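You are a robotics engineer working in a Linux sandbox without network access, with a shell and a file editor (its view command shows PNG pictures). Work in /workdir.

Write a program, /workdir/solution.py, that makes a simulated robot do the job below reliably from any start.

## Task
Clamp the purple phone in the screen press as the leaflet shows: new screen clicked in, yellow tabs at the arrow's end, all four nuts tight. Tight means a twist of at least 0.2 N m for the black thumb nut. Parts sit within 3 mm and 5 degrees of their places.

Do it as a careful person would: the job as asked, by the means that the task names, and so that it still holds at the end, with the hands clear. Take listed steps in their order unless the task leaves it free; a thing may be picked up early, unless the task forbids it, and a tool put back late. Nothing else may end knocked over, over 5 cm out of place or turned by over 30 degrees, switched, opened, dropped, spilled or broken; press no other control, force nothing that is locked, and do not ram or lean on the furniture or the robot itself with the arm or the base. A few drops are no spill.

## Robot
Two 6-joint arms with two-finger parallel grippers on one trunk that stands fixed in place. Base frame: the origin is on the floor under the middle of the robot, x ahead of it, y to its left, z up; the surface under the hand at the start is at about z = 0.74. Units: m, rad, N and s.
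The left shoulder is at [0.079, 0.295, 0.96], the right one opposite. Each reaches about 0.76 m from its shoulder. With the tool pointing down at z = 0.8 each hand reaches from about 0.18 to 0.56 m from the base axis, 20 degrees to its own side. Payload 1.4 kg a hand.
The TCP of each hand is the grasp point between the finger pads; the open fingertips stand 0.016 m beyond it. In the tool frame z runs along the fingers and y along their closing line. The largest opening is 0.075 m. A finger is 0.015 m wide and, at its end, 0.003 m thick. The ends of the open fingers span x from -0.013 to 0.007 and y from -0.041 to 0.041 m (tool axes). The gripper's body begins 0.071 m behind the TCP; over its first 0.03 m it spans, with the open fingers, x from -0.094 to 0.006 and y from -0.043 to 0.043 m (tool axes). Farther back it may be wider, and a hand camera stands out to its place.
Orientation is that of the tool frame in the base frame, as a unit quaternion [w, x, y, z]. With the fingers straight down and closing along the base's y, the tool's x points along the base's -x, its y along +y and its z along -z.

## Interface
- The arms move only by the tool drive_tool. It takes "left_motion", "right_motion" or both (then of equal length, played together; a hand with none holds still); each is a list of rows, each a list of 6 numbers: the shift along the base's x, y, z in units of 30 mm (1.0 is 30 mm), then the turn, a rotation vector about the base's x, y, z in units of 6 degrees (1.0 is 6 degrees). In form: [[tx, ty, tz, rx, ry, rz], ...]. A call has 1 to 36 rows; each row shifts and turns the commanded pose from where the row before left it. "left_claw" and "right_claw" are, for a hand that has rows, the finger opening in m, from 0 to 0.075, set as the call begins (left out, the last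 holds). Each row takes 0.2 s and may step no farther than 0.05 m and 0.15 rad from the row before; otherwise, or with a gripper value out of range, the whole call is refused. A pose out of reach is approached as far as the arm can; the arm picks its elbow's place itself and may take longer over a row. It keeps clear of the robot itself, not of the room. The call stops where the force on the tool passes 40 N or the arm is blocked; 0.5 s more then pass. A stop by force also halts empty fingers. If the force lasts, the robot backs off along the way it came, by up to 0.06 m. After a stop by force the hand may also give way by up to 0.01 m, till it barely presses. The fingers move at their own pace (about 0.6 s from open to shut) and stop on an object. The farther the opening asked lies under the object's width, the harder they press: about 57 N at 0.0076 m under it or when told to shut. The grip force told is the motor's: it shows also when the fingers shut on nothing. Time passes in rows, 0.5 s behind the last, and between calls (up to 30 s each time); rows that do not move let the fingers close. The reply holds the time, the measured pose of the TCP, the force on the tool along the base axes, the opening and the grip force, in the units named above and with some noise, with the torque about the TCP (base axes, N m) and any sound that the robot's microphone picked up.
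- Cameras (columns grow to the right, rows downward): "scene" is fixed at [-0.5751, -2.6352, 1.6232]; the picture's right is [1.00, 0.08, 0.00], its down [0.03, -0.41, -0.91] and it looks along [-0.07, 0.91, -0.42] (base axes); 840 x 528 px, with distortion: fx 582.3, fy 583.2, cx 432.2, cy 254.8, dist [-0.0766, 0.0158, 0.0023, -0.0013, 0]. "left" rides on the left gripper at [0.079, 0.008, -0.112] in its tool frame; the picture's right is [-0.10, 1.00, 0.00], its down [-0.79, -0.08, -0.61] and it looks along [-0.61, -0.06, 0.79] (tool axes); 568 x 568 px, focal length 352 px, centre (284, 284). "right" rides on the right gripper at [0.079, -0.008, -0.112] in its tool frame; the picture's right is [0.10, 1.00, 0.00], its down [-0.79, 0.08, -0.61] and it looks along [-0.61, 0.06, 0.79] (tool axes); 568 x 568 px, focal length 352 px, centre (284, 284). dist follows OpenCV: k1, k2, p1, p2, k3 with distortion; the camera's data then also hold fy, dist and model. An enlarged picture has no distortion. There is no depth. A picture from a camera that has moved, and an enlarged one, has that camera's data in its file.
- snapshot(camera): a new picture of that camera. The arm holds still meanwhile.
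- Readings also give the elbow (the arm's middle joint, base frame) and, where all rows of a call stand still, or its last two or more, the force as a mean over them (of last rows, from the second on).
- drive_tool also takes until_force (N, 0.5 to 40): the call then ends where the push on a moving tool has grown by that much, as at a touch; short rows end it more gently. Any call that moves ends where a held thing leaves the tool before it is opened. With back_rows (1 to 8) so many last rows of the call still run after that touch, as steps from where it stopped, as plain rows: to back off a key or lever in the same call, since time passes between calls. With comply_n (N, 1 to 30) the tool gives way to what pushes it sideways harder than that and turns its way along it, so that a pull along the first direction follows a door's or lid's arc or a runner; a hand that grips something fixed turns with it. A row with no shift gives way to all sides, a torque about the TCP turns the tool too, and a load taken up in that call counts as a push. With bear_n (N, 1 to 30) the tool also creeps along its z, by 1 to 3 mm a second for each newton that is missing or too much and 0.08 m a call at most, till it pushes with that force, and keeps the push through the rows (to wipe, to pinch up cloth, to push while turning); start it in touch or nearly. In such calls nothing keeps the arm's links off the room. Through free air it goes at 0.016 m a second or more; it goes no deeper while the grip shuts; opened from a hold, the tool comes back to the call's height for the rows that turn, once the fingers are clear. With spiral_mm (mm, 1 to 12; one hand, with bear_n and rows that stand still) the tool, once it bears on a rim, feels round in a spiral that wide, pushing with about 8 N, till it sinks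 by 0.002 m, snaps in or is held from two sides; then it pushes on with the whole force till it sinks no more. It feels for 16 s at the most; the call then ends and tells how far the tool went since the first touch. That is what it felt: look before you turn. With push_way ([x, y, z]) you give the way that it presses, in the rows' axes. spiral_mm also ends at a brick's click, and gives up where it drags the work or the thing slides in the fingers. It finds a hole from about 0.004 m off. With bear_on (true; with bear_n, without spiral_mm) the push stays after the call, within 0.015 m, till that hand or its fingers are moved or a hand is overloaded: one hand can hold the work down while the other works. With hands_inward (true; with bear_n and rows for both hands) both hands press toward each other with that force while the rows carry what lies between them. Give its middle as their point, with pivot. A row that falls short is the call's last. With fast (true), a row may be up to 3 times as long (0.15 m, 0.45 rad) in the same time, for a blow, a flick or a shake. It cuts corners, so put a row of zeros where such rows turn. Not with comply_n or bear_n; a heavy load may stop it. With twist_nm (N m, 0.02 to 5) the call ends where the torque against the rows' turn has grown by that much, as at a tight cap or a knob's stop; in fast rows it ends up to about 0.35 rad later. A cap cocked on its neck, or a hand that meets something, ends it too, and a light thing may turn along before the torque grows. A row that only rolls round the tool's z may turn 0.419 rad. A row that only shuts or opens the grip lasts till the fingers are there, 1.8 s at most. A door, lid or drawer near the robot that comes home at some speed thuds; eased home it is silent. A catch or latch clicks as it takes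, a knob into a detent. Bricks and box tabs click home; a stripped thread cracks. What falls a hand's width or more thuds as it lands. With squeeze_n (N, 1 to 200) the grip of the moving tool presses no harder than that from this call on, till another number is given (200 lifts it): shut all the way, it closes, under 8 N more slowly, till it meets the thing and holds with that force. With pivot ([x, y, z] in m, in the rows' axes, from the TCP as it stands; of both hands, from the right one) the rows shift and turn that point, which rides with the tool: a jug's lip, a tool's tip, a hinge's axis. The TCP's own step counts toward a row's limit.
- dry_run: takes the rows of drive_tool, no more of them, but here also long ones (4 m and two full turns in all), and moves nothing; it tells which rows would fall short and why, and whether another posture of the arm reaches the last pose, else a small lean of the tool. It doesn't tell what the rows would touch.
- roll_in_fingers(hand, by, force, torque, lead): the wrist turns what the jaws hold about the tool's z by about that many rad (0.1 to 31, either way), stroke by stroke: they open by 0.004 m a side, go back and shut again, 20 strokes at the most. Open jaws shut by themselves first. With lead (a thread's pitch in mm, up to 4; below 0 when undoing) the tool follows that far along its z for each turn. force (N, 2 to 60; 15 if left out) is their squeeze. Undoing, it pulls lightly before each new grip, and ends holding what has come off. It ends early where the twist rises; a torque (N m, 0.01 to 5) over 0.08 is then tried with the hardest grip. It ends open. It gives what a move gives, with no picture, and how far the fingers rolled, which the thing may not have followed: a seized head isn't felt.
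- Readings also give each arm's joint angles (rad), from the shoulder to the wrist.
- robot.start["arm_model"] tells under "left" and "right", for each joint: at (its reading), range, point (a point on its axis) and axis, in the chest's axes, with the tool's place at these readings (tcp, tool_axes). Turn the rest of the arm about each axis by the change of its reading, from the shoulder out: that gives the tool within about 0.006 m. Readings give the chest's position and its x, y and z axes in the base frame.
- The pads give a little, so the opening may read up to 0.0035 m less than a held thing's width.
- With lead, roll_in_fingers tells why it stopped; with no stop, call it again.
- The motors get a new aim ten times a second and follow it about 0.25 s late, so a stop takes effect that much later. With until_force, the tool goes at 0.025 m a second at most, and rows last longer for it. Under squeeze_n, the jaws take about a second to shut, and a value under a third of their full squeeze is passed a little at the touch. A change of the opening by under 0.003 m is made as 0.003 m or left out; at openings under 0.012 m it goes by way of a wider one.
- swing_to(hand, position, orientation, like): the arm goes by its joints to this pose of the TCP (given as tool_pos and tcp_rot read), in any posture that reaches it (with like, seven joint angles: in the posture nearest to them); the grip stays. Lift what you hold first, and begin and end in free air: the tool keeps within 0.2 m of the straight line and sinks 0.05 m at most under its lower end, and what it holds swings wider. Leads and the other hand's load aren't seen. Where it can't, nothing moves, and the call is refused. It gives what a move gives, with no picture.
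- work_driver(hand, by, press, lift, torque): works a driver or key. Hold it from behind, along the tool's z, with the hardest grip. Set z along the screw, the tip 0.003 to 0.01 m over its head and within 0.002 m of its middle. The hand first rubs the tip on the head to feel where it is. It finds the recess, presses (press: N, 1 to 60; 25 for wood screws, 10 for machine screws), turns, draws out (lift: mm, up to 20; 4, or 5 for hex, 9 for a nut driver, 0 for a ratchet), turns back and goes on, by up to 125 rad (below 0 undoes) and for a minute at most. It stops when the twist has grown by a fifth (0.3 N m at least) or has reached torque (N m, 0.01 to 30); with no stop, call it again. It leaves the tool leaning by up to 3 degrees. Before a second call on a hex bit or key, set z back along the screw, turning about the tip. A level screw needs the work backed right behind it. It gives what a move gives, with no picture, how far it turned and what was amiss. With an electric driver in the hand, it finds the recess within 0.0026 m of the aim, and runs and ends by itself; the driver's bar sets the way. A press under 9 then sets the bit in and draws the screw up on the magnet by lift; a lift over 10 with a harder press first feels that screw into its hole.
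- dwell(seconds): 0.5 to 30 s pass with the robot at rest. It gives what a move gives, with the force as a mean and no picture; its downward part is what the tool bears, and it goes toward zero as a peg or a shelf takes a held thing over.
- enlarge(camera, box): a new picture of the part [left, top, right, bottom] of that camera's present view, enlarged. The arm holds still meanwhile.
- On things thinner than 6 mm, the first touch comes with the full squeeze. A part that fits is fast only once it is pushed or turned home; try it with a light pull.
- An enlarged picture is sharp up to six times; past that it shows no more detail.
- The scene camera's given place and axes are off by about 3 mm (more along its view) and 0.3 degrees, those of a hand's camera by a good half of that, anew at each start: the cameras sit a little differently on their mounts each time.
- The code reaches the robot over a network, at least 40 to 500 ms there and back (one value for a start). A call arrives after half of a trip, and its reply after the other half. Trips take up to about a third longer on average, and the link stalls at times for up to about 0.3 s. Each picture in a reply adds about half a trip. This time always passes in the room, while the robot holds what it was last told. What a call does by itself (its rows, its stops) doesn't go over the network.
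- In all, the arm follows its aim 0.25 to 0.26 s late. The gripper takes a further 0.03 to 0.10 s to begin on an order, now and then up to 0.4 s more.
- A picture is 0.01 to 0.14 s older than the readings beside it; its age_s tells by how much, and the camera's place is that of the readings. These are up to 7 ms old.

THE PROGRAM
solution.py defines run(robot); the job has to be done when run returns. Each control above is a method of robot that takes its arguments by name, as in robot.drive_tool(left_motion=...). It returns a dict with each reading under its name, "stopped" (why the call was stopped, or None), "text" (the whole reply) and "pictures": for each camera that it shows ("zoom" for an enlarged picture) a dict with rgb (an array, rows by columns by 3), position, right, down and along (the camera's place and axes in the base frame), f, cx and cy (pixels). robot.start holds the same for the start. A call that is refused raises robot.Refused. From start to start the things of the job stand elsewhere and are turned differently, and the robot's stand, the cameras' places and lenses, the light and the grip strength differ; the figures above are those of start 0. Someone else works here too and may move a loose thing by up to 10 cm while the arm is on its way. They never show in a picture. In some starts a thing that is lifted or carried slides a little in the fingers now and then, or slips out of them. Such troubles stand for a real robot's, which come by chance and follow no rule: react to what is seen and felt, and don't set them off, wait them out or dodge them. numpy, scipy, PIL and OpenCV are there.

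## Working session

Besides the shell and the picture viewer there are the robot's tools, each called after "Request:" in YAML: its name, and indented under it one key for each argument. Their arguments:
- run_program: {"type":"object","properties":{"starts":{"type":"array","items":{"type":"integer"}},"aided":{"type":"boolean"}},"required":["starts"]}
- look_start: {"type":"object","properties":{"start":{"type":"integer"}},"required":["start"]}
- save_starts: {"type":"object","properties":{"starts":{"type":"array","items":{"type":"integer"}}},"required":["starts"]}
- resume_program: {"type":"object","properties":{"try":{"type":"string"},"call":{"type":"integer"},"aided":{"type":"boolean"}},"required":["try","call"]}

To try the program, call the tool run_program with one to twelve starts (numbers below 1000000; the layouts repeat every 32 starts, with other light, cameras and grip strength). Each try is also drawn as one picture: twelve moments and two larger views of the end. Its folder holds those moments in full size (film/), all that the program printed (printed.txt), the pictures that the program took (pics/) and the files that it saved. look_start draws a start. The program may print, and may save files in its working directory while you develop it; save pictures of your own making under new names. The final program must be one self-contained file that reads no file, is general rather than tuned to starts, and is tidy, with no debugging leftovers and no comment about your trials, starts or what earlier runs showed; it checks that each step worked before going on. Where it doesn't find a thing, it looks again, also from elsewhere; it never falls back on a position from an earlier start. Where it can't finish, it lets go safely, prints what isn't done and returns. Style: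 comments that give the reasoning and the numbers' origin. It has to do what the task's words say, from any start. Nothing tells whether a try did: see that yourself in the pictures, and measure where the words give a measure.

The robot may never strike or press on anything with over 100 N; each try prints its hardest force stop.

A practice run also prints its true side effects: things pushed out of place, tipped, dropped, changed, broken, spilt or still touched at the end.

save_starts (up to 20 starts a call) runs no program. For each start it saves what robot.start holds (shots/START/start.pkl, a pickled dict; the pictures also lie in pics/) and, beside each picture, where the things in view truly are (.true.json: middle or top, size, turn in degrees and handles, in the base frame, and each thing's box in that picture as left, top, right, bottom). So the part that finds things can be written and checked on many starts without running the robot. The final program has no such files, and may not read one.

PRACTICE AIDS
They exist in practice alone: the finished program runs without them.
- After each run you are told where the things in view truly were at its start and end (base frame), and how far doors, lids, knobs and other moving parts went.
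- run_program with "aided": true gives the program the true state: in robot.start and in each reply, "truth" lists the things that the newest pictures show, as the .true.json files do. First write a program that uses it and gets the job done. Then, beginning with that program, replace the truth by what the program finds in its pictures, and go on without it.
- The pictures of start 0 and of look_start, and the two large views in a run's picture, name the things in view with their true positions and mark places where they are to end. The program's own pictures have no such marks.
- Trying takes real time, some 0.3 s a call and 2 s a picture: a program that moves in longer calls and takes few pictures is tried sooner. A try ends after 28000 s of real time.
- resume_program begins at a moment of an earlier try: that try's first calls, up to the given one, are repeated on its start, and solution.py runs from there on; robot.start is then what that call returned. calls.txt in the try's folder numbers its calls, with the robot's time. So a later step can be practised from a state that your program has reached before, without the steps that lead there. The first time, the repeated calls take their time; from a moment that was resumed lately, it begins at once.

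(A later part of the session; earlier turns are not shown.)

```bash
cd /workdir/dev; cat src/80_job.py; cat d7.py d8.py
```

```text
# ---------------------------------------------------------------- the job

SCREEN_SEAT = 5.5   # over the phone's underside once it has clicked in; it lies 1 mm higher before
PAD_SEAT = BED_TOP + SCREEN_SEAT + 3
PLATE_SEAT, BAR_SEAT, NUT_SEAT = PAD_SEAT + 8, PAD_SEAT + 18, PAD_SEAT + 28
THREAD_START = 64.0   # a nut slides down its stud this far, and then sinks by the M6 pitch with each turn
PITCH = 1 * MM


def both_ways(x, z, yaw=0.0):
    return [flat(x * MM, 0, z * MM, yaw + turn) for turn in (0, np.pi)]


# For each kind: its seats in the base's frame, each with the poses that fill it; then the heights over a
# seat at which it is lined up (just above pins, stops or studs), and how closely (half of its play there).
SEATS = {"stop": ([[flat(-s * (PIN_X + STOP_HOLE_X) * MM, 0, PLATE_TOP * MM, (s < 0) * np.pi)] for s in (1, -1)],
                  [0.015], 0.7 * MM),
         "phone": ([[shift(z=BED_TOP * MM)]], [0.023], 1.2 * MM),
         "screen": ([[shift(z=(BED_TOP + SCREEN_SEAT) * MM)]], [0.015, 0.003], 0.7 * MM),
         "pad": ([both_ways(0, PAD_SEAT)], [0.014], 1.2 * MM),
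         "plate": ([both_ways(0, PLATE_SEAT)], [0.007], 0.8 * MM),
         "bar": ([both_ways(s * STUD_X, BAR_SEAT, np.pi / 2) for s in (1, -1)], [0.024], 0.7 * MM),
         "nut": ([[flat(i * STUD_X * MM, j * STUD_Y * MM, THREAD_START * MM, turn * DEG) for turn in range(0, 360, 15)]
                  for i, j in QUADRANTS], [0.009], 0.6 * MM)}
SEATED = np.r_[np.array([1.2, 1.2, 0.3]) * MM, np.array([0.2, 0.2, 1.0]) * DEG]
ON_STUD = np.r_[np.array([0.25, 0.25, 1.0]) * MM, np.array([1.0, 1.0, 0.01]) * DEG]
SCREEN_DROP = 0.004   # the fingertips would meet the phone's lips if the screen were let go any lower


class Job(Workshop):
    """The leaflet's steps."""

    @property
    def base(self):
        return self.world.of_kind("base")[0]

    def loose(self, kind):
        return [body for body in self.world.of_kind(kind) if not body.on]

    def planner(self, body):
        return Planner(self.arms.values(), body.kind, self.obstacles(body))

    def spots(self, body, attitude=np.eye(4)):
        return self.free.spots(body.kind, [other for other in self.world.bodies if other is not body], attitude)

    def set_down(self, way, body):
        """Carry a thing to a place on the mat."""
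        arm = self.use(way.arm.hand)
        if self.take(arm, body, way.grasp):
            self.put(arm, lambda: way.target, [0.008], 0.003)
            self.let_go(arm, way.grasp.after)
            body.pose = levelled(body.pose, 0) if tilt_of(way.target) < 30 * DEG else way.target
            self.world.enter(body, SEATED * [3, 3, 1, 1, 1, 3])

    def sits(self, arm, body, seat):
        """Whether the thing just let go shows on its seat; if so, it rides on the base from now on."""
        left, body.pose = body.pose, self.base.pose @ seat
        body.pieces = INLAID_SCREEN if body.kind == "screen" else body.pieces
        for other in self.world.riders(self.base):
            self.world.blur(other, CREEP * 2)
        self.world.enter(body, ON_STUD if body.kind == "nut" else SEATED, self.base)
        if body in self.glance(arm) and misfit(body, self.base.pose @ seat)[0] < 0.003:
            return True
        body.pose, body.pieces = left, SHAPES[body.kind]
        self.world.enter(body, LET_GO)
        return False

    def stand_up(self, nut):
        """One carry that leaves a nut on its collar, or else on its rim and facing so that the next one can.
        Let go with up to 20 degrees of lean it rights itself: it would tip over only past 35."""
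        nut.pose = nut.pose @ rot_z(np.arctan2(-nut.pose[2, 1], -nut.pose[2, 0]))
        upright = sorted(((cost + lean / 8, pose) for lean in (0, 10, 20)
                          for cost, pose in self.spots(nut, rot_y(lean * DEG))[:400]), key=lambda spot: spot[0])
        planner = self.planner(nut)
        way = planner.direct(nut.pose, upright, 0.015)
        if not way.arm:
            way = planner.relayed(nut.pose, self.spots(nut, rot_y(np.pi / 2)), upright[:300], 0.015)
        if not way.arm:
            raise Trouble("a nut cannot be stood up")
        self.set_down(way, nut)

    def bring(self, body, poses):
        """One carry towards a seat: onto it (true if it then sits), or to the mat for another grip or arm."""
        if body.kind == "nut" and tilt_of(body.pose) > 10 * DEG:
            self.stand_up(body)
            return False
        entries, within = SEATS[body.kind][1:]
        under, drop = self.base, np.eye(4)
        if body.kind == "screen":
            under, drop = self.world.of_kind("phone")[0], shift(z=SCREEN_DROP - BED_TOP * MM)
        planner, targets = self.planner(body), [(0.0, under.pose @ drop @ pose) for pose in poses]
        way = planner.direct(body.pose, targets, entries[0])
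        relay = planner.relayed(body.pose, self.spots(body), targets, entries[0], way.cost - 2) if way.cost > 4 else Way()
        if relay.arm:
            self.set_down(relay, body)
            return False
        if not way.arm:
            raise Trouble(f"the {body.kind} or its place is out of reach")
        arm = self.use(way.arm.hand)
        if not self.take(arm, body, way.grasp):
            return False
        self.put(arm, lambda: under.pose @ drop @ poses[way.index], entries, within)
        self.let_go(arm, way.grasp.after, 0.04)
        return self.sits(arm, body, poses[way.index])

    def install(self, kind):
        """Fill the seats of a kind, the far ones first: later a part in front would be in the hand's way."""
        for poses in sorted(SEATS[kind][0], key=lambda poses: -(self.base.pose @ poses[0])[0, 3]):
            for _ in range(8):
                body = min(self.loose(kind), key=lambda body: norm((body.pose - self.base.pose)[:2, 3]))
                if self.bring(body, poses):
                    break
            else:
                raise Trouble(f"the {kind} would not go onto its place")

    def fingertip_on(self, point, without):
        """The easiest arm and pose for putting the shut fingertips on a point from above."""
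        planner = self.planner(without)
        options = [(abs(pitch) / 15 + planner.strain(arm, pose, 0.0, 0.02), arm, pose)
                   for arm, yaw, pitch in product(self.arms.values(), range(0, 360, 15), range(-20, 51, 10))
                   for pose in [shift(*point) @ pointing(yaw * DEG, pitch * DEG) @ shift(z=-FINGERTIP * MM)]]
        cost, arm, pose = min(options, key=lambda option: option[0] - 0.5 * min(option[1].room_at(option[2]), 0.6))
        if not np.isfinite(cost):
            raise Trouble(f"the {without.kind} is out of reach")
        return self.use(arm.hand), pose

    def click_in(self):
        """Press on the middle of the screen, harder each time, till it is heard to snap in."""
        screen = self.world.of_kind("screen")[0]
        arm, pose = self.fingertip_on(apply(screen.pose, [0, 0, 0.006]), screen)
        on_screen = inv(screen.pose) @ pose
        self.travel(arm, arm.within_reach(raised(pose, 0.04)), 0.03)
        self.glance(arm)
        arm.grip(0.0, 10, rows=1)
        arm.settle(raised(screen.pose @ on_screen, 0.002))
        heard = False
        for push in (20, 25, 30):
            arm.drive([arm.aim] * 12, bear_n=push, push_way=[0, 0, -1])
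            heard = "snap" in arm.reply["text"]
            if heard:
                break
        arm.aim = arm.reading
        arm.glide(arm.within_reach(raised(arm.tool, 0.04)), 0.006)
        return heard

    # -- the nuts

    def height(self, nut):
        """How far a nut is over the bar."""
        return (inv(self.base.pose) @ nut.pose)[2, 3] - NUT_SEAT * MM

    def stroke_for(self, nut):
        stroke = best_stroke(self.arms.values(), self.upright(nut), self.obstacles(nut))
        if stroke is None:
            raise Trouble("a nut is out of reach for turning")
        return stroke

    def upright(self, nut):
        """The nut's place, with the base's axes."""
        return shift(*(nut.pose - self.base.pose)[:3, 3]) @ self.base.pose

    def hand_at(self, stroke, nut, yaw):
        return self.upright(nut) @ rot_z(yaw) @ stroke.grasp.pose

    def reach_for(self, stroke, nut):
        """Bring the open jaws round a nut on its stud."""
        arm = self.use(stroke.arm.hand)
        self.travel(arm, arm.within_reach(raised(self.hand_at(stroke, nut, stroke.first), 0.035)), stroke.grasp.before)
        self.world.blur(self.base, CREEP * 5)
        if nut not in self.glance(arm):
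            raise Lost(self.base)
        arm.settle(self.hand_at(stroke, nut, stroke.first))

    def arc(self, stroke, nut, first, last, pace, push=0.0):
        yaws = np.linspace(first, last, int(abs(last - first) / pace) + 2)[1:]
        return [stroke.arm.aim_for(raised(self.hand_at(stroke, nut, yaw), -push)) for yaw in yaws]

    def turn_nut(self, stroke, nut, angle, squeeze, twist, pace):
        """One stroke clockwise, leaving the jaws shut. Gives the angle turned and whether the twist ended it."""
        arm = stroke.arm
        self.world.blur(nut, [0, 0, 0.2 * MM, 0, 0, 0])
        self.glance(arm)
        if norm(between(arm.tool, self.hand_at(stroke, nut, stroke.first))[:3]) > 1.5 * MM:
            arm.settle(self.hand_at(stroke, nut, stroke.first))
        arm.grip(0.0, squeeze, rows=1)
        if abs(arm.width - stroke.grasp.width) > 0.003:
            raise Trouble("the fingers missed a nut")
        start = arm.reading
        arm.drive(self.arc(stroke, nut, stroke.first, stroke.first - angle, pace, 1.5 * MM), twist_nm=twist)
        turned = (-yaw_of(arm.reading @ inv(start)) + 0.5) % (2 * np.pi) - 0.5
        nut.pose = raised(nut.pose, -PITCH * turned / (2 * np.pi))
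        return turned, bool(arm.reply["stopped"])

    def swing_back(self, stroke, nut, turned):
        arm = stroke.arm
        arm.grip(stroke.grasp.before, rows=1)
        arm.drive(self.arc(stroke, nut, stroke.first - turned, stroke.first, 0.135))
        arm.settle(self.hand_at(stroke, nut, stroke.first), 1.2 * MM)

    def leave(self, stroke):
        self.let_go(stroke.arm, stroke.grasp.before, 0.03)

    def run_down(self, nut, stroke):
        """Turn a nut down to just over the bar. One nut drawn up alone would tip the stack."""
        self.reach_for(stroke, nut)
        total = 0.0
        while total < 10 * 2 * np.pi:
            angle = min(stroke.first - stroke.last, 2 * np.pi * (self.height(nut) - 0.6 * MM) / PITCH)
            turned, stopped = self.turn_nut(stroke, nut, max(angle, 0.3), 20, 0.25, 0.135)
            total += max(turned, 0.5)
            if self.height(nut) < 0.8 * MM:
                break
            self.swing_back(stroke, nut, turned)
        self.leave(stroke)

    def tighten(self, nuts, strokes):
        for _ in range(8):
            tight = 0
            for nut in nuts:
                self.reach_for(strokes[nut], nut)
                turned, stopped = self.turn_nut(strokes[nut], nut, min(strokes[nut].first - strokes[nut].last, 110 * DEG), 50, 0.25, 0.06)
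                self.leave(strokes[nut])
                tight += stopped
            if tight == 4:
                return True
def tail(a): 
    t=a.reply['text'].split('\n');return ' | '.join(l for l in t if not any(l.startswith(k) for k in('left_','right_','chest','time_s')))
def run(robot):
    w=Job(Spy(robot))
    try:
        w.survey();say(w.missing());save(w,'survey')
        for k in ('stop','phone','screen','pad','plate','bar'):
            w.install(k)
            if k=='screen': say('click',w.click_in())
            save(w,k)
    except Exception: traceback.print_exc()
    finish()
def run(robot):
    w=restore(Job,Spy(robot),BLOB)
    try:
        w.install('nut');save(w,'nuts')
        nuts=w.world.of_kind('nut');strokes={n:w.stroke_for(n) for n in nuts}
        for n,k in strokes.items(): say('stroke',n.pose[:3,3]/MM,k.arm.hand,describe(k.grasp),(k.first-k.last)/DEG)
        for n in nuts: w.run_down(n,strokes[n])
        save(w,'down')
    except Exception: traceback.print_exc()
    finish()
```

```bash
cd /workdir/dev; cat src/10_geom.py src/20_shapes.py src/40_arm.py
```

```text
from functools import lru_cache
from itertools import product

import cv2
import numpy as np
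from scipy.ndimage import gaussian_filter1d
from scipy.spatial import ConvexHull
from scipy.spatial.transform import Rotation

MM = 1e-3
DEG = np.pi / 180
UP = np.array([0.0, 0.0, 1.0])


# ---------------------------------------------------------------- poses (4 x 4 matrices)

def rot_x(a):
    c, s = np.cos(a), np.sin(a)
    return np.array([[1, 0, 0, 0], [0, c, -s, 0], [0, s, c, 0], [0, 0, 0, 1.0]])


def rot_y(a):
    c, s = np.cos(a), np.sin(a)
    return np.array([[c, 0, s, 0], [0, 1, 0, 0], [-s, 0, c, 0], [0, 0, 0, 1.0]])


def rot_z(a):
    c, s = np.cos(a), np.sin(a)
    return np.array([[c, -s, 0, 0], [s, c, 0, 0], [0, 0, 1, 0], [0, 0, 0, 1.0]])


def shift(x=0.0, y=0.0, z=0.0):
    pose = np.eye(4)
    pose[:3, 3] = x, y, z
    return pose


def flat(x, y, z, yaw):
    """Pose of a thing that lies level."""
    return shift(x, y, z) @ rot_z(yaw)


def inv(pose):
    out = np.eye(4)
    out[:3, :3] = pose[:3, :3].T
    out[:3, 3] = -out[:3, :3] @ pose[:3, 3]
    return out


def apply(pose, points):
    return np.asarray(points, float) @ pose[:3, :3].T + pose[:3, 3]


def moved(pose, step):
    """The pose shifted by step[:3] and turned about its own origin by step[3:], in the outer axes."""
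    out = pose.copy()
    out[:3, :3] = cv2.Rodrigues(np.array(step[3:], float))[0] @ pose[:3, :3]
    out[:3, 3] += step[:3]
    return out


def between(start, end):
    """The step that takes start to end: moved(start, step) == end."""
    turn = Rotation.from_matrix(end[:3, :3] @ start[:3, :3].T).as_rotvec()
    return np.r_[end[:3, 3] - start[:3, 3], turn]


def raised(pose, height):
    return shift(z=height) @ pose


def yaw_of(pose):
    return np.arctan2(pose[1, 0], pose[0, 0])


def tilt_of(pose):
    return np.arccos(np.clip(pose[2, 2], -1, 1))


def wrap(angle):
    return (angle + np.pi) % (2 * np.pi) - np.pi


def norm(vector):
    return float(np.linalg.norm(vector))


def pointing(yaw, pitch=0.0, lean=0.0):
    """Tool axes: straight down, then leaned about its x, pitched about the closing line
    (above zero the camera's side dips) and turned about the vertical."""
    return rot_z(yaw) @ rot_y(-pitch) @ rot_x(lean) @ np.diag([-1.0, 1, -1, 1])


# ---------------------------------------------------------------- the arms' links
# Lengths and ranges are those of robot.start["arm_model"], turned to the upright posture.
# Joints: swivel, shoulder, elbow, wrist pitch, wrist yaw, roll; the right arm mirrors the left.

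SIDE = {"left": 1, "right": -1}
UPPER_ARM, FOREARM, ELBOW_OFFSET = 0.264, 0.245, 0.06
WRIST, HAND, CRANK = 0.074, 0.1663, 0.044
STRETCHED = np.arctan2(ELBOW_OFFSET, FOREARM)
JOINT_LOW = np.array([-2.583, -1.536, -np.inf, -1.536, 0.035, -2.059])
JOINT_HIGH = np.array([3.019, 2.059, 3.054, 1.536, 3.107, 2.059])


def swivel_axis(hand):
    return np.array([0.06, 0.3 * SIDE[hand], 0.96])


def link_frames(hand, q):
    """The frame behind each joint, and last the tool's."""
    side = SIDE[hand]
    steps = [shift(*swivel_axis(hand)) @ rot_z(-side * q[0]),
             shift(0.02) @ rot_y(q[1]),
             shift(z=UPPER_ARM) @ rot_y(q[2]),
             shift(-ELBOW_OFFSET, 0, FOREARM) @ rot_y(q[3]),
             shift(z=WRIST) @ rot_x(-side * (q[4] - np.pi / 2)),
             rot_z(-side * q[5]),
             shift(CRANK, 0, HAND)]
    frames = steps[:1]
    for step in steps[1:]:
        frames.append(frames[-1] @ step)
    return frames


def forward(hand, q):
    return link_frames(hand, q)[-1]


def inverse(hand, pose):
    """Joint angles (elbow up) for a tool pose; out of reach the elbow comes out bent backwards."""
    side = SIDE[hand]
    wrist = apply(pose, [-CRANK, 0, -HAND]) - swivel_axis(hand)
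    swivel = np.arctan2(wrist[1], wrist[0])
    m = rot_z(-swivel) @ pose
    pitch = np.arctan2(m[0, 2], m[2, 2]) % (2 * np.pi)
    out = np.hypot(wrist[0], wrist[1]) - 0.02 - WRIST * np.sin(pitch)
    up = wrist[2] - WRIST * np.cos(pitch)
    lower = np.hypot(ELBOW_OFFSET, FOREARM)
    cosine = (out ** 2 + up ** 2 - UPPER_ARM ** 2 - lower ** 2) / (2 * UPPER_ARM * lower)
    bend = np.arccos(max(cosine, -1)) if cosine <= 1 else -np.sqrt(2 * (cosine - 1))
    shoulder = np.arctan2(out, up) - np.arctan2(lower * np.sin(bend), UPPER_ARM + lower * np.cos(bend))
    return np.array([-side * swivel, shoulder, bend + STRETCHED, pitch - shoulder - bend - STRETCHED,
                     np.pi / 2 + side * np.arcsin(np.clip(m[1, 2], -1, 1)), -side * np.arctan2(m[1, 0], m[1, 1])])


def room(q):
    """Room to the nearest joint limit in rad. The arm stops 0.13 rad short of full stretch,
    and the room there is counted in length: 0.1 stands for 15 mm of reach."""
    bend = q[2] - STRETCHED
    return min(np.min(q - JOINT_LOW), np.min(JOINT_HIGH - q), 0.43 * (bend * abs(bend) - 0.13 ** 2))


def gravity_torques(hand, q):
    """Rough load (N m) on shoulder, elbow and wrist pitch; the links bend in step with it."""
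    frames = link_frames(hand, q)
    masses = [(1, [0, 0, 0.13], 1.5), (2, [-0.05, 0, 0.12], 1.0), (3, [0, 0, 0.05], 0.45), (5, [0, 0, 0.07], 1.1)]
    outward = frames[0][:3, 0]
    return np.array([sum(9.8 * mass * outward @ (apply(frames[link], centre) - frames[joint][:3, 3])
                         for link, centre, mass in masses if link >= joint) for joint in (1, 2, 3)])


# ---------------------------------------------------------------- shapes

class Piece:
    """A convex solid, or a flat mark on a top (1) or bottom (-1) face. Its outline is looked for
    in the given colour."""

    def __init__(self, points_mm, colour=None, mark=0):
        self.points = np.array(points_mm, float) * MM
        self.colour, self.mark = colour, mark
        self.planes = None
        if not mark:
            planes = ConvexHull(self.points).equations
            self.planes = planes[np.unique(planes.round(5), axis=0, return_index=True)[1]]


def rounded(length, width, radius, z, x=0.0, y=0.0):
    """Outline of a rectangle with round corners at height z."""
    points = []
    for quarter, (sx, sy) in enumerate([(1, 1), (-1, 1), (-1, -1), (1, -1)]):
        for a in np.linspace(quarter, quarter + 1, 5 if radius else 1) * np.pi / 2:
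            points.append([x + sx * (length / 2 - radius) + radius * np.cos(a),
                           y + sy * (width / 2 - radius) + radius * np.sin(a), z])
    return points


def slab(length, width, radius, bottom, top, x=0.0, y=0.0):
    return rounded(length, width, radius, bottom, x, y) + rounded(length, width, radius, top, x, y)


def circle(diameter, z, x=0.0, y=0.0, corners=24):
    return [[x + diameter / 2 * np.cos(a), y + diameter / 2 * np.sin(a), z]
            for a in np.arange(corners) * 2 * np.pi / corners]


def rod(diameter, bottom, top, x=0.0, y=0.0, corners=24):
    return circle(diameter, bottom, x, y, corners) + circle(diameter, top, x, y, corners)


QUADRANTS = [(1, 1), (-1, -1), (1, -1), (-1, 1)]

# All sizes are in mm, measured by fitting these shapes to enlarged hand-camera pictures. Each origin
# is the middle of the underside. The arrow and the yellow tabs lie towards -x, a stop's wings towards +x.
TABLE = 0.74
PLATE_TOP, BED_TOP, STUD_TOP = 16.0, 22.0, 70.0
PIN_X, STUD_X, STUD_Y, STOP_HOLE_X = 76.0, 36.0, 46.0, -7.6
NUT_HEAD, NUT_TOP = 6.7, 17.0


def bevelled(length, width, radius, height, bevel):
    return (slab(length, width, radius, bevel, height - bevel)
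            + slab(length - 2 * bevel, width - 2 * bevel, radius - bevel, 0, height))


SHAPES = {
    "base": [Piece(slab(109.6, 47.7, 4, PLATE_TOP, BED_TOP - 0.4), "red"),
             Piece([[-80.5, -49.2, PLATE_TOP], [-64.1, -55.4, PLATE_TOP], [-64.1, -43, PLATE_TOP]], "yellow", mark=1),
             Piece(slab(200, 120, 7.6, 0, 14.8)),
             Piece(rounded(199.4, 119.1, 7.5, 15), "grey", mark=1),
             Piece(rounded(200, 120, 7.6, 2.7), "dark", mark=1)]
    + [Piece(rod(5.9, 56.6, STUD_TOP - 1.7, i * STUD_X, j * STUD_Y, 16) + circle(4.2, STUD_TOP, i * STUD_X, j * STUD_Y, 16),
             "steel") for i, j in QUADRANTS]
    + [Piece(rod(5.6, PLATE_TOP, 56.2, i * STUD_X, j * STUD_Y, 8)) for i, j in QUADRANTS]
    + [Piece(rod(5, PLATE_TOP, 27.3, i * PIN_X, j * 20, 8)) for i, j in QUADRANTS],
    "stop": [Piece([[x, y, z] for y in (-34, 34) for x, z in [(-15.5, 0), (-15.5, 26), (3.3, 26), (5.9, 23.3), (5.9, 0)]],
                   "blue")]
    + [Piece([[x, s * y, z] for x in (5.9, 15.5) for y, z in [(29.6, 0), (29.6, 23), (32.5, 26), (34, 26), (34, 0)]],
             "blue") for s in (1, -1)]
    + [Piece(circle(7.3, 26, STOP_HOLE_X, y), "dark", mark=1) for y in (-20, 20)],
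    "phone": [Piece(bevelled(124, 58, 8.6, 7, 0.9), "purple"),
              Piece(rounded(12.2, 25.2, 0, 7, -49.4), "yellow", mark=1),
              Piece(rounded(114.3, 50, 0, 7), "unpurple", mark=1)]
    + [Piece(slab(108, 0.8, 0, 5, 8, 0, y), "purple") for y in (-28.7, 28.7)]
    + [Piece(slab(0.8, 42, 0, 5, 8, x, 0), "purple") for x in (-61.7, 61.7)],
    "screen": [Piece(bevelled(120, 54.1, 6.2, 3, 0.8), "dark"),
               Piece(rounded(11.9, 25.2, 0, 2.9, -49.8), "yellow", mark=1)],
    "pad": [Piece(bevelled(122, 55.9, 5.9, 8, 0.5), "yellow")],
    "plate": [Piece(bevelled(123, 57, 6, 10, 0.5)), Piece(rounded(122.4, 56.4, 6, 10), "silver", mark=1)],
    "bar": [Piece(slab(114, 19.8, 0, 0, 10), "red")]
    + [Piece(circle(7.2, 10, x), "dark", mark=1) for x in (-STUD_Y, STUD_Y)],
    "nut": [Piece(rod(26, NUT_HEAD, NUT_TOP, corners=36), "dark"), Piece(rod(15, 0, NUT_HEAD), "dark"),
            Piece(circle(6.6, NUT_TOP), "dark", mark=1), Piece(circle(6.6, 0), "dark", mark=-1)],
    "leaflet": [Piece([[x, y, z] for y in (-300, 300) for x, z in [(0, 0), (200, 0), (180, 265)]])],
}
# In the phone the screen's black edge runs into shadows, and only its tab is a safe mark.
INLAID_SCREEN = [Piece(SHAPES["screen"][0].points / MM), SHAPES["screen"][1]]
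TWO_WAY = ("bar", "pad", "plate")   # these look and work the same when turned round

FINGERTIP = 16.0
# Cuts through a finger in the tool frame: z, x on the camera's side, x on the far side, thickness.
FINGER_CUTS = [(16, 5.0, -5.0, 1.6), (14, 6.0, -6.8, 2.8), (-12.6, 7.1, -26.1, 6.6), (-36, 8.2, -46, 15.1),
               (-54, 8.8, -68, 22)]

# A 45 mm case behind the lens, square to the camera's view.
CAMERA_CASE = Piece([[x, y, z] for y in (-32, 32) for x, z in [(59, -125), (97, -96), (119, -124), (81, -153)]])


@lru_cache(maxsize=None)
def hand_shape(opening):
    """Both fingers, their slides, the gripper's body and the camera, for an opening in m."""
    half, pieces = opening / 2 / MM, []
    for s in (1, -1):
        cuts = [[[x, s * (half + y), z] for x in (near, far) for y in (0, thick)] for z, near, far, thick in FINGER_CUTS]
        pieces += [Piece(cuts[0] + cuts[1] + cuts[2], "dark"), Piece(cuts[2] + cuts[3], "dark"),
                   Piece(cuts[3] + cuts[4], "dark"), Piece(slab(103, 24, 0, -72, -51, -40.5, s * (half + 11)))]
    return pieces + [Piece(slab(104, 100, 0, -170, -60, -44)), CAMERA_CASE]


def solids(pieces, pose):
    """The convex pieces as they stand: corners, planes and the box round them."""
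    back, out = inv(pose), []
    for piece in pieces:
        if not piece.mark:
            corners = apply(pose, piece.points)
            out.append((corners, piece.planes @ back, corners.min(0), corners.max(0)))
    return out


def gap(first, second, enough):
    """A lower bound for the distance between two lists of solids, followed up to enough."""
    least = enough
    if not first or not second:
        return least
    lows, highs = np.array([solid[2] for solid in second]), np.array([solid[3] for solid in second])
    for corners, planes, low, high in first:
        for k in np.flatnonzero(np.maximum(lows - high, low - highs).max(1) < least):
            others, other_planes = second[k][:2]
            least = min(least, max((others @ planes[:, :3].T + planes[:, 3]).min(0).max(),
                                   (corners @ other_planes[:, :3].T + other_planes[:, 3]).min(0).max()))
    return least


# ---------------------------------------------------------------- the arms

class Trouble(Exception):
    """A step did not work."""


# What parts the true tool pose from the read one, as one sigma each: joint offsets, bending per N m
# at three joints, the stand's place; then what changes with every move: joint play and a remainder.
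ERROR_SIGMA = np.r_[np.array([1, 1.5, 1.5, 3, 3, 3]) * DEG, np.full(3, 0.1 * DEG), np.full(3, 2 * MM),
                    np.full(6, 0.12 * DEG), np.full(3, 0.3 * MM)]
PASSING = slice(12, 21)
OPEN = 0.075
PAD_GIVE = 0.4 * MM   # a held thing is about this much wider than the opening reads
TOUCH = 8.0           # N; after a shake, friction alone shows as up to 4 N upward
# Joint friction holds the arm up to 0.25 degrees (wrist: 0.4) off its aim; a fading shake frees it.
SHAKE = np.array([0.3, 0.3, -0.3, 0.85, 0.85, 1.0]) * DEG


class Arm:
    """One arm. Poses given to its moves are true ones; the error model turns them into aims."""

    def __init__(self, robot, hand, world):
        self.robot, self.hand, self.world = robot, hand, world
        self.reply = robot.start
        self.aim = self.reading
        self.errors = np.zeros(len(ERROR_SIGMA))
        self.mount = nominal_mount(hand)
        self.calibrated = False
        self.gain = np.ones(3)
        self.held = None      # the body in the fingers
        self.in_hand = None   # its pose in the tool frame
        self.hold_seen = False
        world.enter(self, ERROR_SIGMA)

    @property
    def reading(self):
        w, x, y, z = self.reply[self.hand + "_tcp_rot"]
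        pose = shift(*self.reply[self.hand + "_tool_pos"])
        pose[:3, :3] = Rotation.from_quat([x, y, z, w]).as_matrix()
        return pose

    @property
    def width(self):
        return self.reply[self.hand + "_grip_width"]

    @property
    def tool(self):
        return self.truly(self.reading)

    def bending(self, q, errors):
        bend = errors[:6] + errors[12:18]
        bend[1:4] += errors[6:9] * gravity_torques(self.hand, q)
        return bend

    def truly(self, reading, errors=None):
        errors = self.errors if errors is None else errors
        q = inverse(self.hand, reading)
        return (shift(*(errors[9:12] + errors[18:])) @ forward(self.hand, q + self.bending(q, errors))
                @ inv(forward(self.hand, q)) @ reading)

    def joints_for(self, pose):
        q = inverse(self.hand, shift(*-(self.errors[9:12] + self.errors[18:])) @ pose)
        return q - self.bending(q, self.errors)

    def aim_for(self, pose):
        """The reading that goes with a true pose; beyond reach, with the nearest pose on the stretched arm."""
        q = self.joints_for(pose)
        return forward(self.hand, q + max(0.0, STRETCHED + 0.1 - q[2]) * np.array([0, -0.49, 1, -0.51, 0, 0]))

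    def room_at(self, pose):
        return room(self.joints_for(pose))

    def sensitivity(self):
        """How the true tool pose changes with each error."""
        reading = self.reading
        tool = self.truly(reading)
        return np.array([between(tool, self.truly(reading, self.errors + 1e-5 * unit)) / 1e-5
                         for unit in np.eye(len(self.errors))]).T

    def drive(self, aims, opening=None, **options):
        """Send the aim through these read poses; false if the robot stopped or fell short."""
        rows, last = [], self.aim
        for aim in aims:
            step = between(last, aim)
            count = int(max(norm(step[:3]) / 0.045, norm(step[3:]) / 0.14)) + 1
            rows += [[float(v) for v in np.r_[step[:3] / 0.03, step[3:] / (6 * DEG)] / count]] * count
            last = aim
        if opening is not None:
            options[self.hand + "_claw"] = float(np.clip(opening, 0, OPEN))
        start, complete = self.aim, True
        for first in range(0, len(rows), 36):
            self.reply = self.robot.drive_tool(**{self.hand + "_motion": rows[first:first + 36]}, **options)
            if self.reply["stopped"] or "short by" in self.reply["text"]:
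                complete = False
                break
        # After a stop the robot has put its aim to where the tool is.
        self.aim = last if complete else self.reading
        self.world.forget(self, 0.0 if max(norm(between(start, aim)) for aim in aims) > 0.05 else 0.7)
        if self.held:
            self.held.pose = self.tool @ self.in_hand
        return complete

    def line(self, pose, pace=0.02):
        """Aims along the straight line to a true pose, one for each pace (m) or 0.1 rad."""
        start = self.truly(self.aim)
        step = between(start, pose)
        count = int(max(norm(step[:3]) / pace, norm(step[3:]) / 0.1)) + 1
        return [self.aim_for(moved(start, step * k / count)) for k in range(1, count + 1)]

    def shaken(self, aims, strength=1.5):
        """The aims with a fading shake on them, which ends at the last one."""
        aims = aims + aims[-1:] * max(5, 10 - len(aims))
        fade = np.minimum(1, np.arange(len(aims), 0, -1) / 10) * (-1) ** np.arange(len(aims))
        return [forward(self.hand, inverse(self.hand, aim) + SHAKE * strength * k)
                for aim, k in zip(aims, fade)] + aims[-1:]

    def glide(self, pose, pace=0.02, opening=None):
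        return self.drive(self.line(pose, pace), opening)

    def settle(self, pose, within=0.7 * MM, tries=3):
        """Bring the tool to a pose in free air, taking out friction and the sag under a load.
        False if something holds it up."""
        for _ in range(tries):
            self.drive(self.shaken(self.line(pose, 0.01)))
            error = between(self.aim, self.reading)
            if self.reply["stopped"] or self.reply[self.hand + "_force"][2] > TOUCH:
                return False
            if norm(error[:3]) + 0.03 * norm(error[3:]) < within:
                break
            self.aim = moved(self.aim, 0.6 * error)
        return True

    def within_reach(self, pose):
        """The pose, leaned outward about the TCP as far as it takes to reach it."""
        outward = pose[:3, 3] - swivel_axis(self.hand)
        axis = np.cross(outward, UP) / norm(outward[:2])
        tried = [moved(pose, np.r_[0, 0, 0, axis * angle * DEG]) for angle in range(0, 30, 2)]
        return next((lean for lean in tried if self.room_at(lean) > 0.02), max(tried, key=self.room_at))

    def require(self, complete):
        """A move through free air may fall short a little, but nothing should stop it."""
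        if not complete and self.reply["stopped"]:
            raise Trouble(f"the {self.hand} arm was stopped: {self.reply['stopped']}")

    def grip(self, opening, force=None, rows=2):
        self.drive([self.aim] * rows, opening, **({} if force is None else {"squeeze_n": force}))

    def view_of(self, picture, wide=True):
        if wide:
            self.gain = white_balance(picture["rgb"], self.gain)
        fingers = hand_shape(round(self.width + (PAD_GIVE if self.held else 0), 4))
        return View(picture, self.tool, self.mount, fingers, self.gain)

    def look(self, at=None, radius=None):
        """A picture; enlarged to the ball round a point, if one is given."""
        if at is None:
            return self.view_of(self.robot.snapshot(camera=self.hand)["pictures"][self.hand])
        wide = self.robot.start["pictures"][self.hand]
        size = wide["rgb"].shape[0]
        local = apply(inv(self.tool @ self.mount), at)
        half = int(np.clip(wide["f"] * radius / local[2], size / 10, size / 2))
        u, v = np.clip([wide["cx"], wide["cy"]] + wide["f"] * local[:2] / local[2], half, size - half).astype(int)
        box = [int(u - half), int(v - half), int(u + half), int(v + half)]
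        return self.view_of(self.robot.enlarge(camera=self.hand, box=box)["pictures"]["zoom"], wide=False)
```

```bash
cd /workdir/dev; cat src/50_world.py src/60_plan.py
```

```text
# ---------------------------------------------------------------- the map

FIXED = np.full(6, 1e-6)


def lever(rider, body):
    """The matrix that takes a small step of the body to that of a thing fixed on it."""
    matrix = np.eye(6)
    matrix[:3, 3:] = np.cross(rider.pose[:3, 3] - body.pose[:3, 3], np.eye(3))
    return matrix


class World:
    """The bodies and both arms' errors, estimated together (a Kalman filter): the same level things,
    seen from many postures, tell how far each arm truly is from its readings."""

    def __init__(self):
        self.bodies = []
        self.slots = {}
        self.covariance = np.zeros((0, 0))

    def enter(self, thing, sigma, on=None):
        """Take a thing in, or forget what was known of it beyond sigma. On another body, it rides with that."""
        if thing not in self.slots:
            self.slots[thing] = np.arange(len(sigma)) + len(self.covariance)
            self.covariance = np.pad(self.covariance, (0, len(sigma)))
        slot = self.slots[thing]
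        link = np.zeros((len(slot), len(self.covariance)))
        if on:
            link[:, self.slots[on]] = lever(thing, on)
        self.covariance[slot, :] = link @ self.covariance
        self.covariance[:, slot] = self.covariance @ link.T
        self.covariance[slot, slot] += np.square(sigma)
        if isinstance(thing, Body):
            thing.on = on
            self.bodies += [thing] * (thing not in self.bodies)

    def blur(self, body, sigma):
        """The body, and what rides on it, may have moved by about sigma."""
        link = np.zeros((len(self.covariance), 6))
        for other in [body] + self.riders(body):
            link[self.slots[other]] = lever(other, body) * sigma
        self.covariance += link @ link.T

    def riders(self, body):
        return [other for other in self.bodies if other.on is body]

    def forget(self, arm, kept):
        """A move has shaken the joints' play anew."""
        slot = self.slots[arm][PASSING]
        arm.errors[PASSING] *= kept
        self.covariance[slot, :] *= kept
        self.covariance[:, slot] *= kept
        self.covariance[slot, slot] += (1 - kept ** 2) * ERROR_SIGMA[PASSING] ** 2

    def of_kind(self, kind):
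        return [body for body in self.bodies if body.kind == kind]

    def selection(self, arm, bodies):
        """The matrix that takes the filter's state to steps of the bodies and of the tool."""
        matrix = np.zeros((6 * len(bodies) + 6, len(self.covariance)))
        for k, body in enumerate(bodies):
            matrix[6 * k + np.arange(6), self.slots[body]] = 1
        matrix[-6:, self.slots[arm]] = arm.sensitivity()
        return matrix

    def tool_covariance(self, arm):
        matrix = self.selection(arm, [])
        return matrix @ self.covariance @ matrix.T

    def observe(self, arm, view, bodies, reaches=(10, 5, 2.5), guesses=None):
        """Fit the bodies to a picture just taken and learn from those that are really there."""
        while bodies:
            view.tool = arm.tool
            before = [body.pose for body in bodies] + [view.tool]
            matrix = self.selection(arm, bodies)
            prior = matrix @ self.covariance @ matrix.T + 1e-11 * np.eye(len(matrix))
            posterior = fit(view, bodies, prior, self.bodies, reaches, guesses)
            step = np.concatenate([between(a, b) for a, b in zip(before, [body.pose for body in bodies] + [view.tool])])
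            for body, pose in zip(bodies, before):
                body.pose = pose
            worst = min(bodies, key=lambda body: body.merit)
            if worst.merit < 0:
                bodies = [body for body in bodies if body is not worst]
                continue
            gain = np.linalg.solve(prior, matrix @ self.covariance).T
            self.covariance = self.covariance - gain @ (prior - posterior) @ gain.T
            self.covariance = (self.covariance + self.covariance.T) / 2
            change = gain @ step
            for thing, slot in self.slots.items():
                if isinstance(thing, Arm):
                    thing.errors += change[slot]
                else:
                    thing.pose = moved(thing.pose, change[slot])
            break
        view.tool = arm.tool
        if arm.held:
            arm.held.pose = view.tool @ arm.in_hand
        return bodies


# ---------------------------------------------------------------- choosing grips

# For each kind: the squeeze (N), the fingertips' height over its underside (mm), and the ways across it as
# (turn of the tool, width, x of the middle, farthest offset along it). The phone and the screen overhang
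# what they lie on, so the tips may pass a little under them. Foam squashes, so the pad is held lightly.
GRIPS = {"stop": (30, 11.0, [(90, 21.4, -4.8, 10), (0, 68.0, -4.8, 0)]),
         "phone": (35, -0.5, [(0, 58.0, 0, 40)]),
         "screen": (15, -0.7, [(0, 54.1, 0, 40)]),
         "pad": (6, 0.5, [(0, 56.0, 0, 40)]),
         "plate": (50, 1.5, [(0, 57.0, 0, 40)]),
         "bar": (35, 1.5, [(0, 19.8, 0, 30)]),
         "nut": (25, 7.0, [])}
TIP_HALF_WIDTH = 5.0
LONGEST_STROKE = 200 * DEG
TAKE_SPARE, PUT_SPARE = 0.014, 0.007   # how much wider than a thing the jaws stand


class Grasp:
    """A tool pose in a body's frame. Jaws that come down askew (approach) turn the thing as they shut."""

    def __init__(self, pose, width, cost, approach=None):
        self.pose, self.width, self.cost = pose, width, cost
        self.approach = pose if approach is None else approach
        self.before = round(min(OPEN, width + TAKE_SPARE), 4) if approach is None else OPEN
        self.after = round(min(OPEN, width + PUT_SPARE), 4)


@lru_cache(maxsize=None)
def side_grasps(kind):
    low, ways = GRIPS[kind][1:]
    found, body = [], solids(SHAPES[kind], np.eye(4))
    for (turn, width, centre, farthest), pitch, lean, skew in product(ways, range(-20, 51, 10), (0, -4, 4),
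                                                                     (0, -10, 10, -20, 20)):
        height = low + TIP_HALF_WIDTH * abs(np.sin(pitch * DEG)) + width / 4 * abs(np.sin(lean * DEG))
        tool = pointing(0, pitch * DEG, lean * DEG) @ shift(z=-FINGERTIP * MM)
        askew = rot_z(skew * DEG) @ tool
        if skew and (kind == "stop" or gap(solids(hand_shape(OPEN), raised(askew, height * MM)), body, 0.01) < 0.002):
            continue
        for flip, offset in product((0, 180), [k for k in (0, -5, 5, -10, 10, -20, 20, -30, 30, -40, 40) if abs(k) <= farthest]):
            place = shift(centre * MM) @ rot_z((turn + flip) * DEG) @ shift(offset * MM, 0, height * MM)
            cost = abs(pitch) / 15 + abs(offset) / 20 + abs(lean) + abs(skew) / 5 + 1.5 * (width > 65)
            found.append(Grasp(place @ tool, width * MM, cost, place @ askew if skew else None))
    return sorted(found, key=lambda grasp: grasp.cost)


def nut_grasp(turn, pitch, cost=0.0):
    """Across the nut's head, with the tips 5 to 7 mm past its middle. The pads' middle is 2 mm off the TCP."""
    middle, past = shift(z=(NUT_HEAD + NUT_TOP) / 2 * MM), GRIPS["nut"][1] - 2 * abs(np.sin(pitch))
    return Grasp(middle @ pointing(turn, pitch) @ shift(2 * MM, 0, (past - FINGERTIP) * MM), 0.025, cost)


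def grasps(kind, pose):
    """The ways to hold a thing that lies at this pose, the plainest first."""
    if kind != "nut":
        return side_grasps(kind)
    # A leaning nut is held by the level line across its head.
    downhill = np.arctan2(-pose[2, 1], -pose[2, 0])
    leaning = 10 * DEG < tilt_of(pose) < 170 * DEG
    found = []
    for turn, pitch in product(downhill + np.array([0, np.pi]) if leaning else np.arange(0, 360, 15) * DEG,
                               np.arange(-180, 180, 5) * DEG):
        slant = np.pi - tilt_of(pose @ pointing(turn, pitch))
        if slant < 50 * DEG:
            found.append(nut_grasp(turn, pitch, (abs(pitch) + slant) / (30 * DEG)))
    return sorted(found, key=lambda grasp: grasp.cost)


def headroom(arm, pose, lift):
    """Joint room at a pose and on the way straight up from it; the very top may be all but out of reach."""
    return min(arm.room_at(pose), arm.room_at(raised(pose, lift)) + 0.02)


def clearance(pose, opening, obstacles, enough=0.006):
    """Room round the hand. It is lifted by 4 mm, so that what the tips stand just above doesn't count."""
    hand = solids(hand_shape(opening), raised(pose, 0.004))
    return min(gap(hand, obstacles, enough), min(solid[2][2] for solid in hand[6::-1] + hand[-2:]) - TABLE)


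def strain(arm, pose, opening, lift, obstacles):
    """What it costs to have the hand at this pose; infinite where it can't be there."""
    joints = headroom(arm, pose, lift)
    if joints < 0.025:
        return np.inf
    space = clearance(pose, opening, obstacles)
    if space < 0.002:
        return np.inf
    return max(0.0, 0.12 - joints) * 15 + max(0.0, 0.005 - space) / MM * 0.6


class FreeSpace:
    """Where the mat has been seen bare, on a 5 mm grid."""

    XS, YS = np.arange(0.15, 0.6, 0.005), np.arange(-0.35, 0.55, 0.005)

    def __init__(self):
        self.points = np.stack(np.meshgrid(self.XS, self.YS, [TABLE], indexing="ij"), -1)[:, :, 0]
        self.bare = np.zeros(self.points.shape[:2], bool)

    def add(self, view):
        pixels = view.project(self.points)
        shown = view.sees(pixels)
        u, v = np.rint(pixels[shown]).astype(int).T
        self.bare[shown] |= membership(view.rgb[v, u], "green") > 0.5

    def distances(self, bodies):
        """For each cell, how far it is from anything but bare mat."""
        free = cv2.morphologyEx(self.bare.astype(np.uint8), cv2.MORPH_CLOSE, np.ones((2, 2)))
        for body in bodies:
            for corners, *_ in solids(body.pieces, body.pose):
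                cells = (corners[:, 1::-1] - [self.YS[0], self.XS[0]]) / 0.005
                cv2.fillConvexPoly(free, cv2.convexHull(np.rint(cells).astype(np.int32)), 0)
        return cv2.distanceTransform(np.pad(free, 1), cv2.DIST_L2, 5)[1:-1, 1:-1] * 0.005

    def spots(self, kind, bodies, attitude=np.eye(4)):
        """(cost, pose) for places on the bare mat where a thing of this kind could lie so, the best first."""
        distances = self.distances(bodies)
        corners = apply(attitude, np.vstack([piece.points for piece in SHAPES[kind]]))
        rim = corners[ConvexHull(corners[:, :2]).vertices]
        rim = np.vstack([rim + (np.roll(rim, 1, 0) - rim) * part for part in (0, 0.25, 0.5, 0.75)])
        footprint = np.unique(np.vstack([rim * part for part in (0, 0.33, 0.66, 1)]).round(3), axis=0)
        places = self.points[8:72:3, 36:150:3].reshape(-1, 3)
        found = []
        for yaw in np.arange(0, 360, 15) * DEG:
            cells = (places[:, None, :2] + apply(rot_z(yaw), footprint)[:, :2] - [self.XS[0], self.YS[0]]) / 0.005
            cells = np.clip(np.rint(cells).astype(int), 0, np.array(distances.shape) - 1)
            space = distances[cells[..., 0], cells[..., 1]].min(1)
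            # Room round the thing counts most, then a place that both arms reach with ease.
            costs = np.maximum(0.0, 0.04 - space) * 60 + np.hypot(places[:, 0] - 0.34, places[:, 1] - 0.08) * 4
            found += [(costs[k], flat(*places[k, :2], TABLE - corners[:, 2].min(), yaw) @ attitude)
                      for k in np.flatnonzero(space > 0.012)]
        return sorted(found, key=lambda spot: spot[0])[:1500]


class Way:
    """One carry as planned: by which arm, with which grasp and to which of the targets."""

    def __init__(self, cost=np.inf, arm=None, grasp=None, index=None, target=None):
        self.cost, self.arm, self.grasp, self.index, self.target = cost, arm, grasp, index, target


class Planner:
    """Plans carries of one kind of thing among given obstacles. Targets are (cost, pose), cheapest first."""

    def __init__(self, arms, kind, obstacles):
        self.arms, self.kind, self.obstacles, self.known = arms, kind, obstacles, {}

    def strain(self, arm, pose, opening, lift):
        key = (arm.hand, opening, lift, np.rint(pose * 2e3).astype(int).tobytes())
            self.known[key] = strain(arm, pose, opening, lift, self.obstacles)

    def taking(self, arm, grasp, pose):
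        return grasp.cost + self.strain(arm, pose @ grasp.approach, grasp.before, 0.015)

    def direct(self, start, targets, lift, limit=np.inf):
        best = Way(limit)
        for grasp, arm in product(grasps(self.kind, start), self.arms if targets else []):
            if grasp.cost + targets[0][0] >= best.cost:
                break
            taking = self.taking(arm, grasp, start)
            for index, (cost, target) in enumerate(targets):
                if taking + cost >= best.cost:
                    break
                cost += taking + self.strain(arm, target @ grasp.pose, grasp.after, lift)
                if cost < best.cost:
                    best = Way(cost, arm, grasp, index, target)
        return best

    def endings(self, start, targets, lift, count=6):
        """The cheapest few (cost, arm, grasp) that serve at a target."""
        found = []
        for grasp, arm in product(grasps(self.kind, start), self.arms):
            if len(found) == count and grasp.cost >= found[-1][0]:
                break
            cost = min(cost + self.strain(arm, target @ grasp.pose, grasp.after, lift) for cost, target in targets)
            if np.isfinite(cost) and grasp.approach is grasp.pose:
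                found = sorted(found + [(cost + grasp.cost, arm, grasp)], key=lambda item: item[0])[:count]
        return found

    def relayed(self, start, spots, targets, lift, limit=np.inf):
        """The first of two carries: to a spot from which the thing can be brought to a target."""
        endings, priced = self.endings(spots[0][1], targets, lift) if spots else [], []
        for cost, spot in spots if endings else []:
            cost += min(ending - grasp.cost + self.taking(arm, grasp, spot) for ending, arm, grasp in endings)
            if cost < limit:
                priced.append((cost, spot))
            if len(priced) == 250:
                break
        return self.direct(start, sorted(priced, key=lambda spot: spot[0]), 0.015, limit)


class Stroke:
    """How a hand works a nut: with this grasp it turns from the yaw first down to last (nut's frame)."""

    def __init__(self, arm, grasp, first, last):
        self.arm, self.grasp, self.first, self.last = arm, grasp, first, last


def best_stroke(arms, seat, obstacles):
    """The longest stroke round a stud. Far ones are reached only with the hand pitched, which shortens it."""
    best, best_worth, step = None, 0.0, 5 * DEG
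    for pitch, arm in product((0, 10, -10, 20, -20, 30, 35, 40, 45, 50), arms):
        grasp = nut_grasp(0.0, pitch * DEG)
        if LONGEST_STROKE - abs(pitch) * DEG <= best_worth:
            break
        # Counted from the yaw at which the roll joint is farthest out of its range.
        yaws = np.arctan2(*(swivel_axis(arm.hand) - seat[:3, 3])[1::-1]) - yaw_of(seat) + np.arange(72) * step
        poses = [seat @ rot_z(yaw) @ grasp.pose for yaw in yaws]
        free = [headroom(arm, pose, 0.018) > 0.05 and clearance(pose, grasp.before, obstacles) > 0.005
                for pose in poses]
        edges = np.flatnonzero(np.diff(np.r_[0, free, 0])).reshape(-1, 2)
        for low, high in yaws[edges - [0, 1]]:
            length = min(high - low, LONGEST_STROKE)
            if length - abs(pitch) * DEG * min(1, length / np.pi) > best_worth:
                best_worth = length - abs(pitch) * DEG * min(1, length / np.pi)
                best = Stroke(arm, grasp, (high + low + length) / 2, (high + low - length) / 2)
    return best
```

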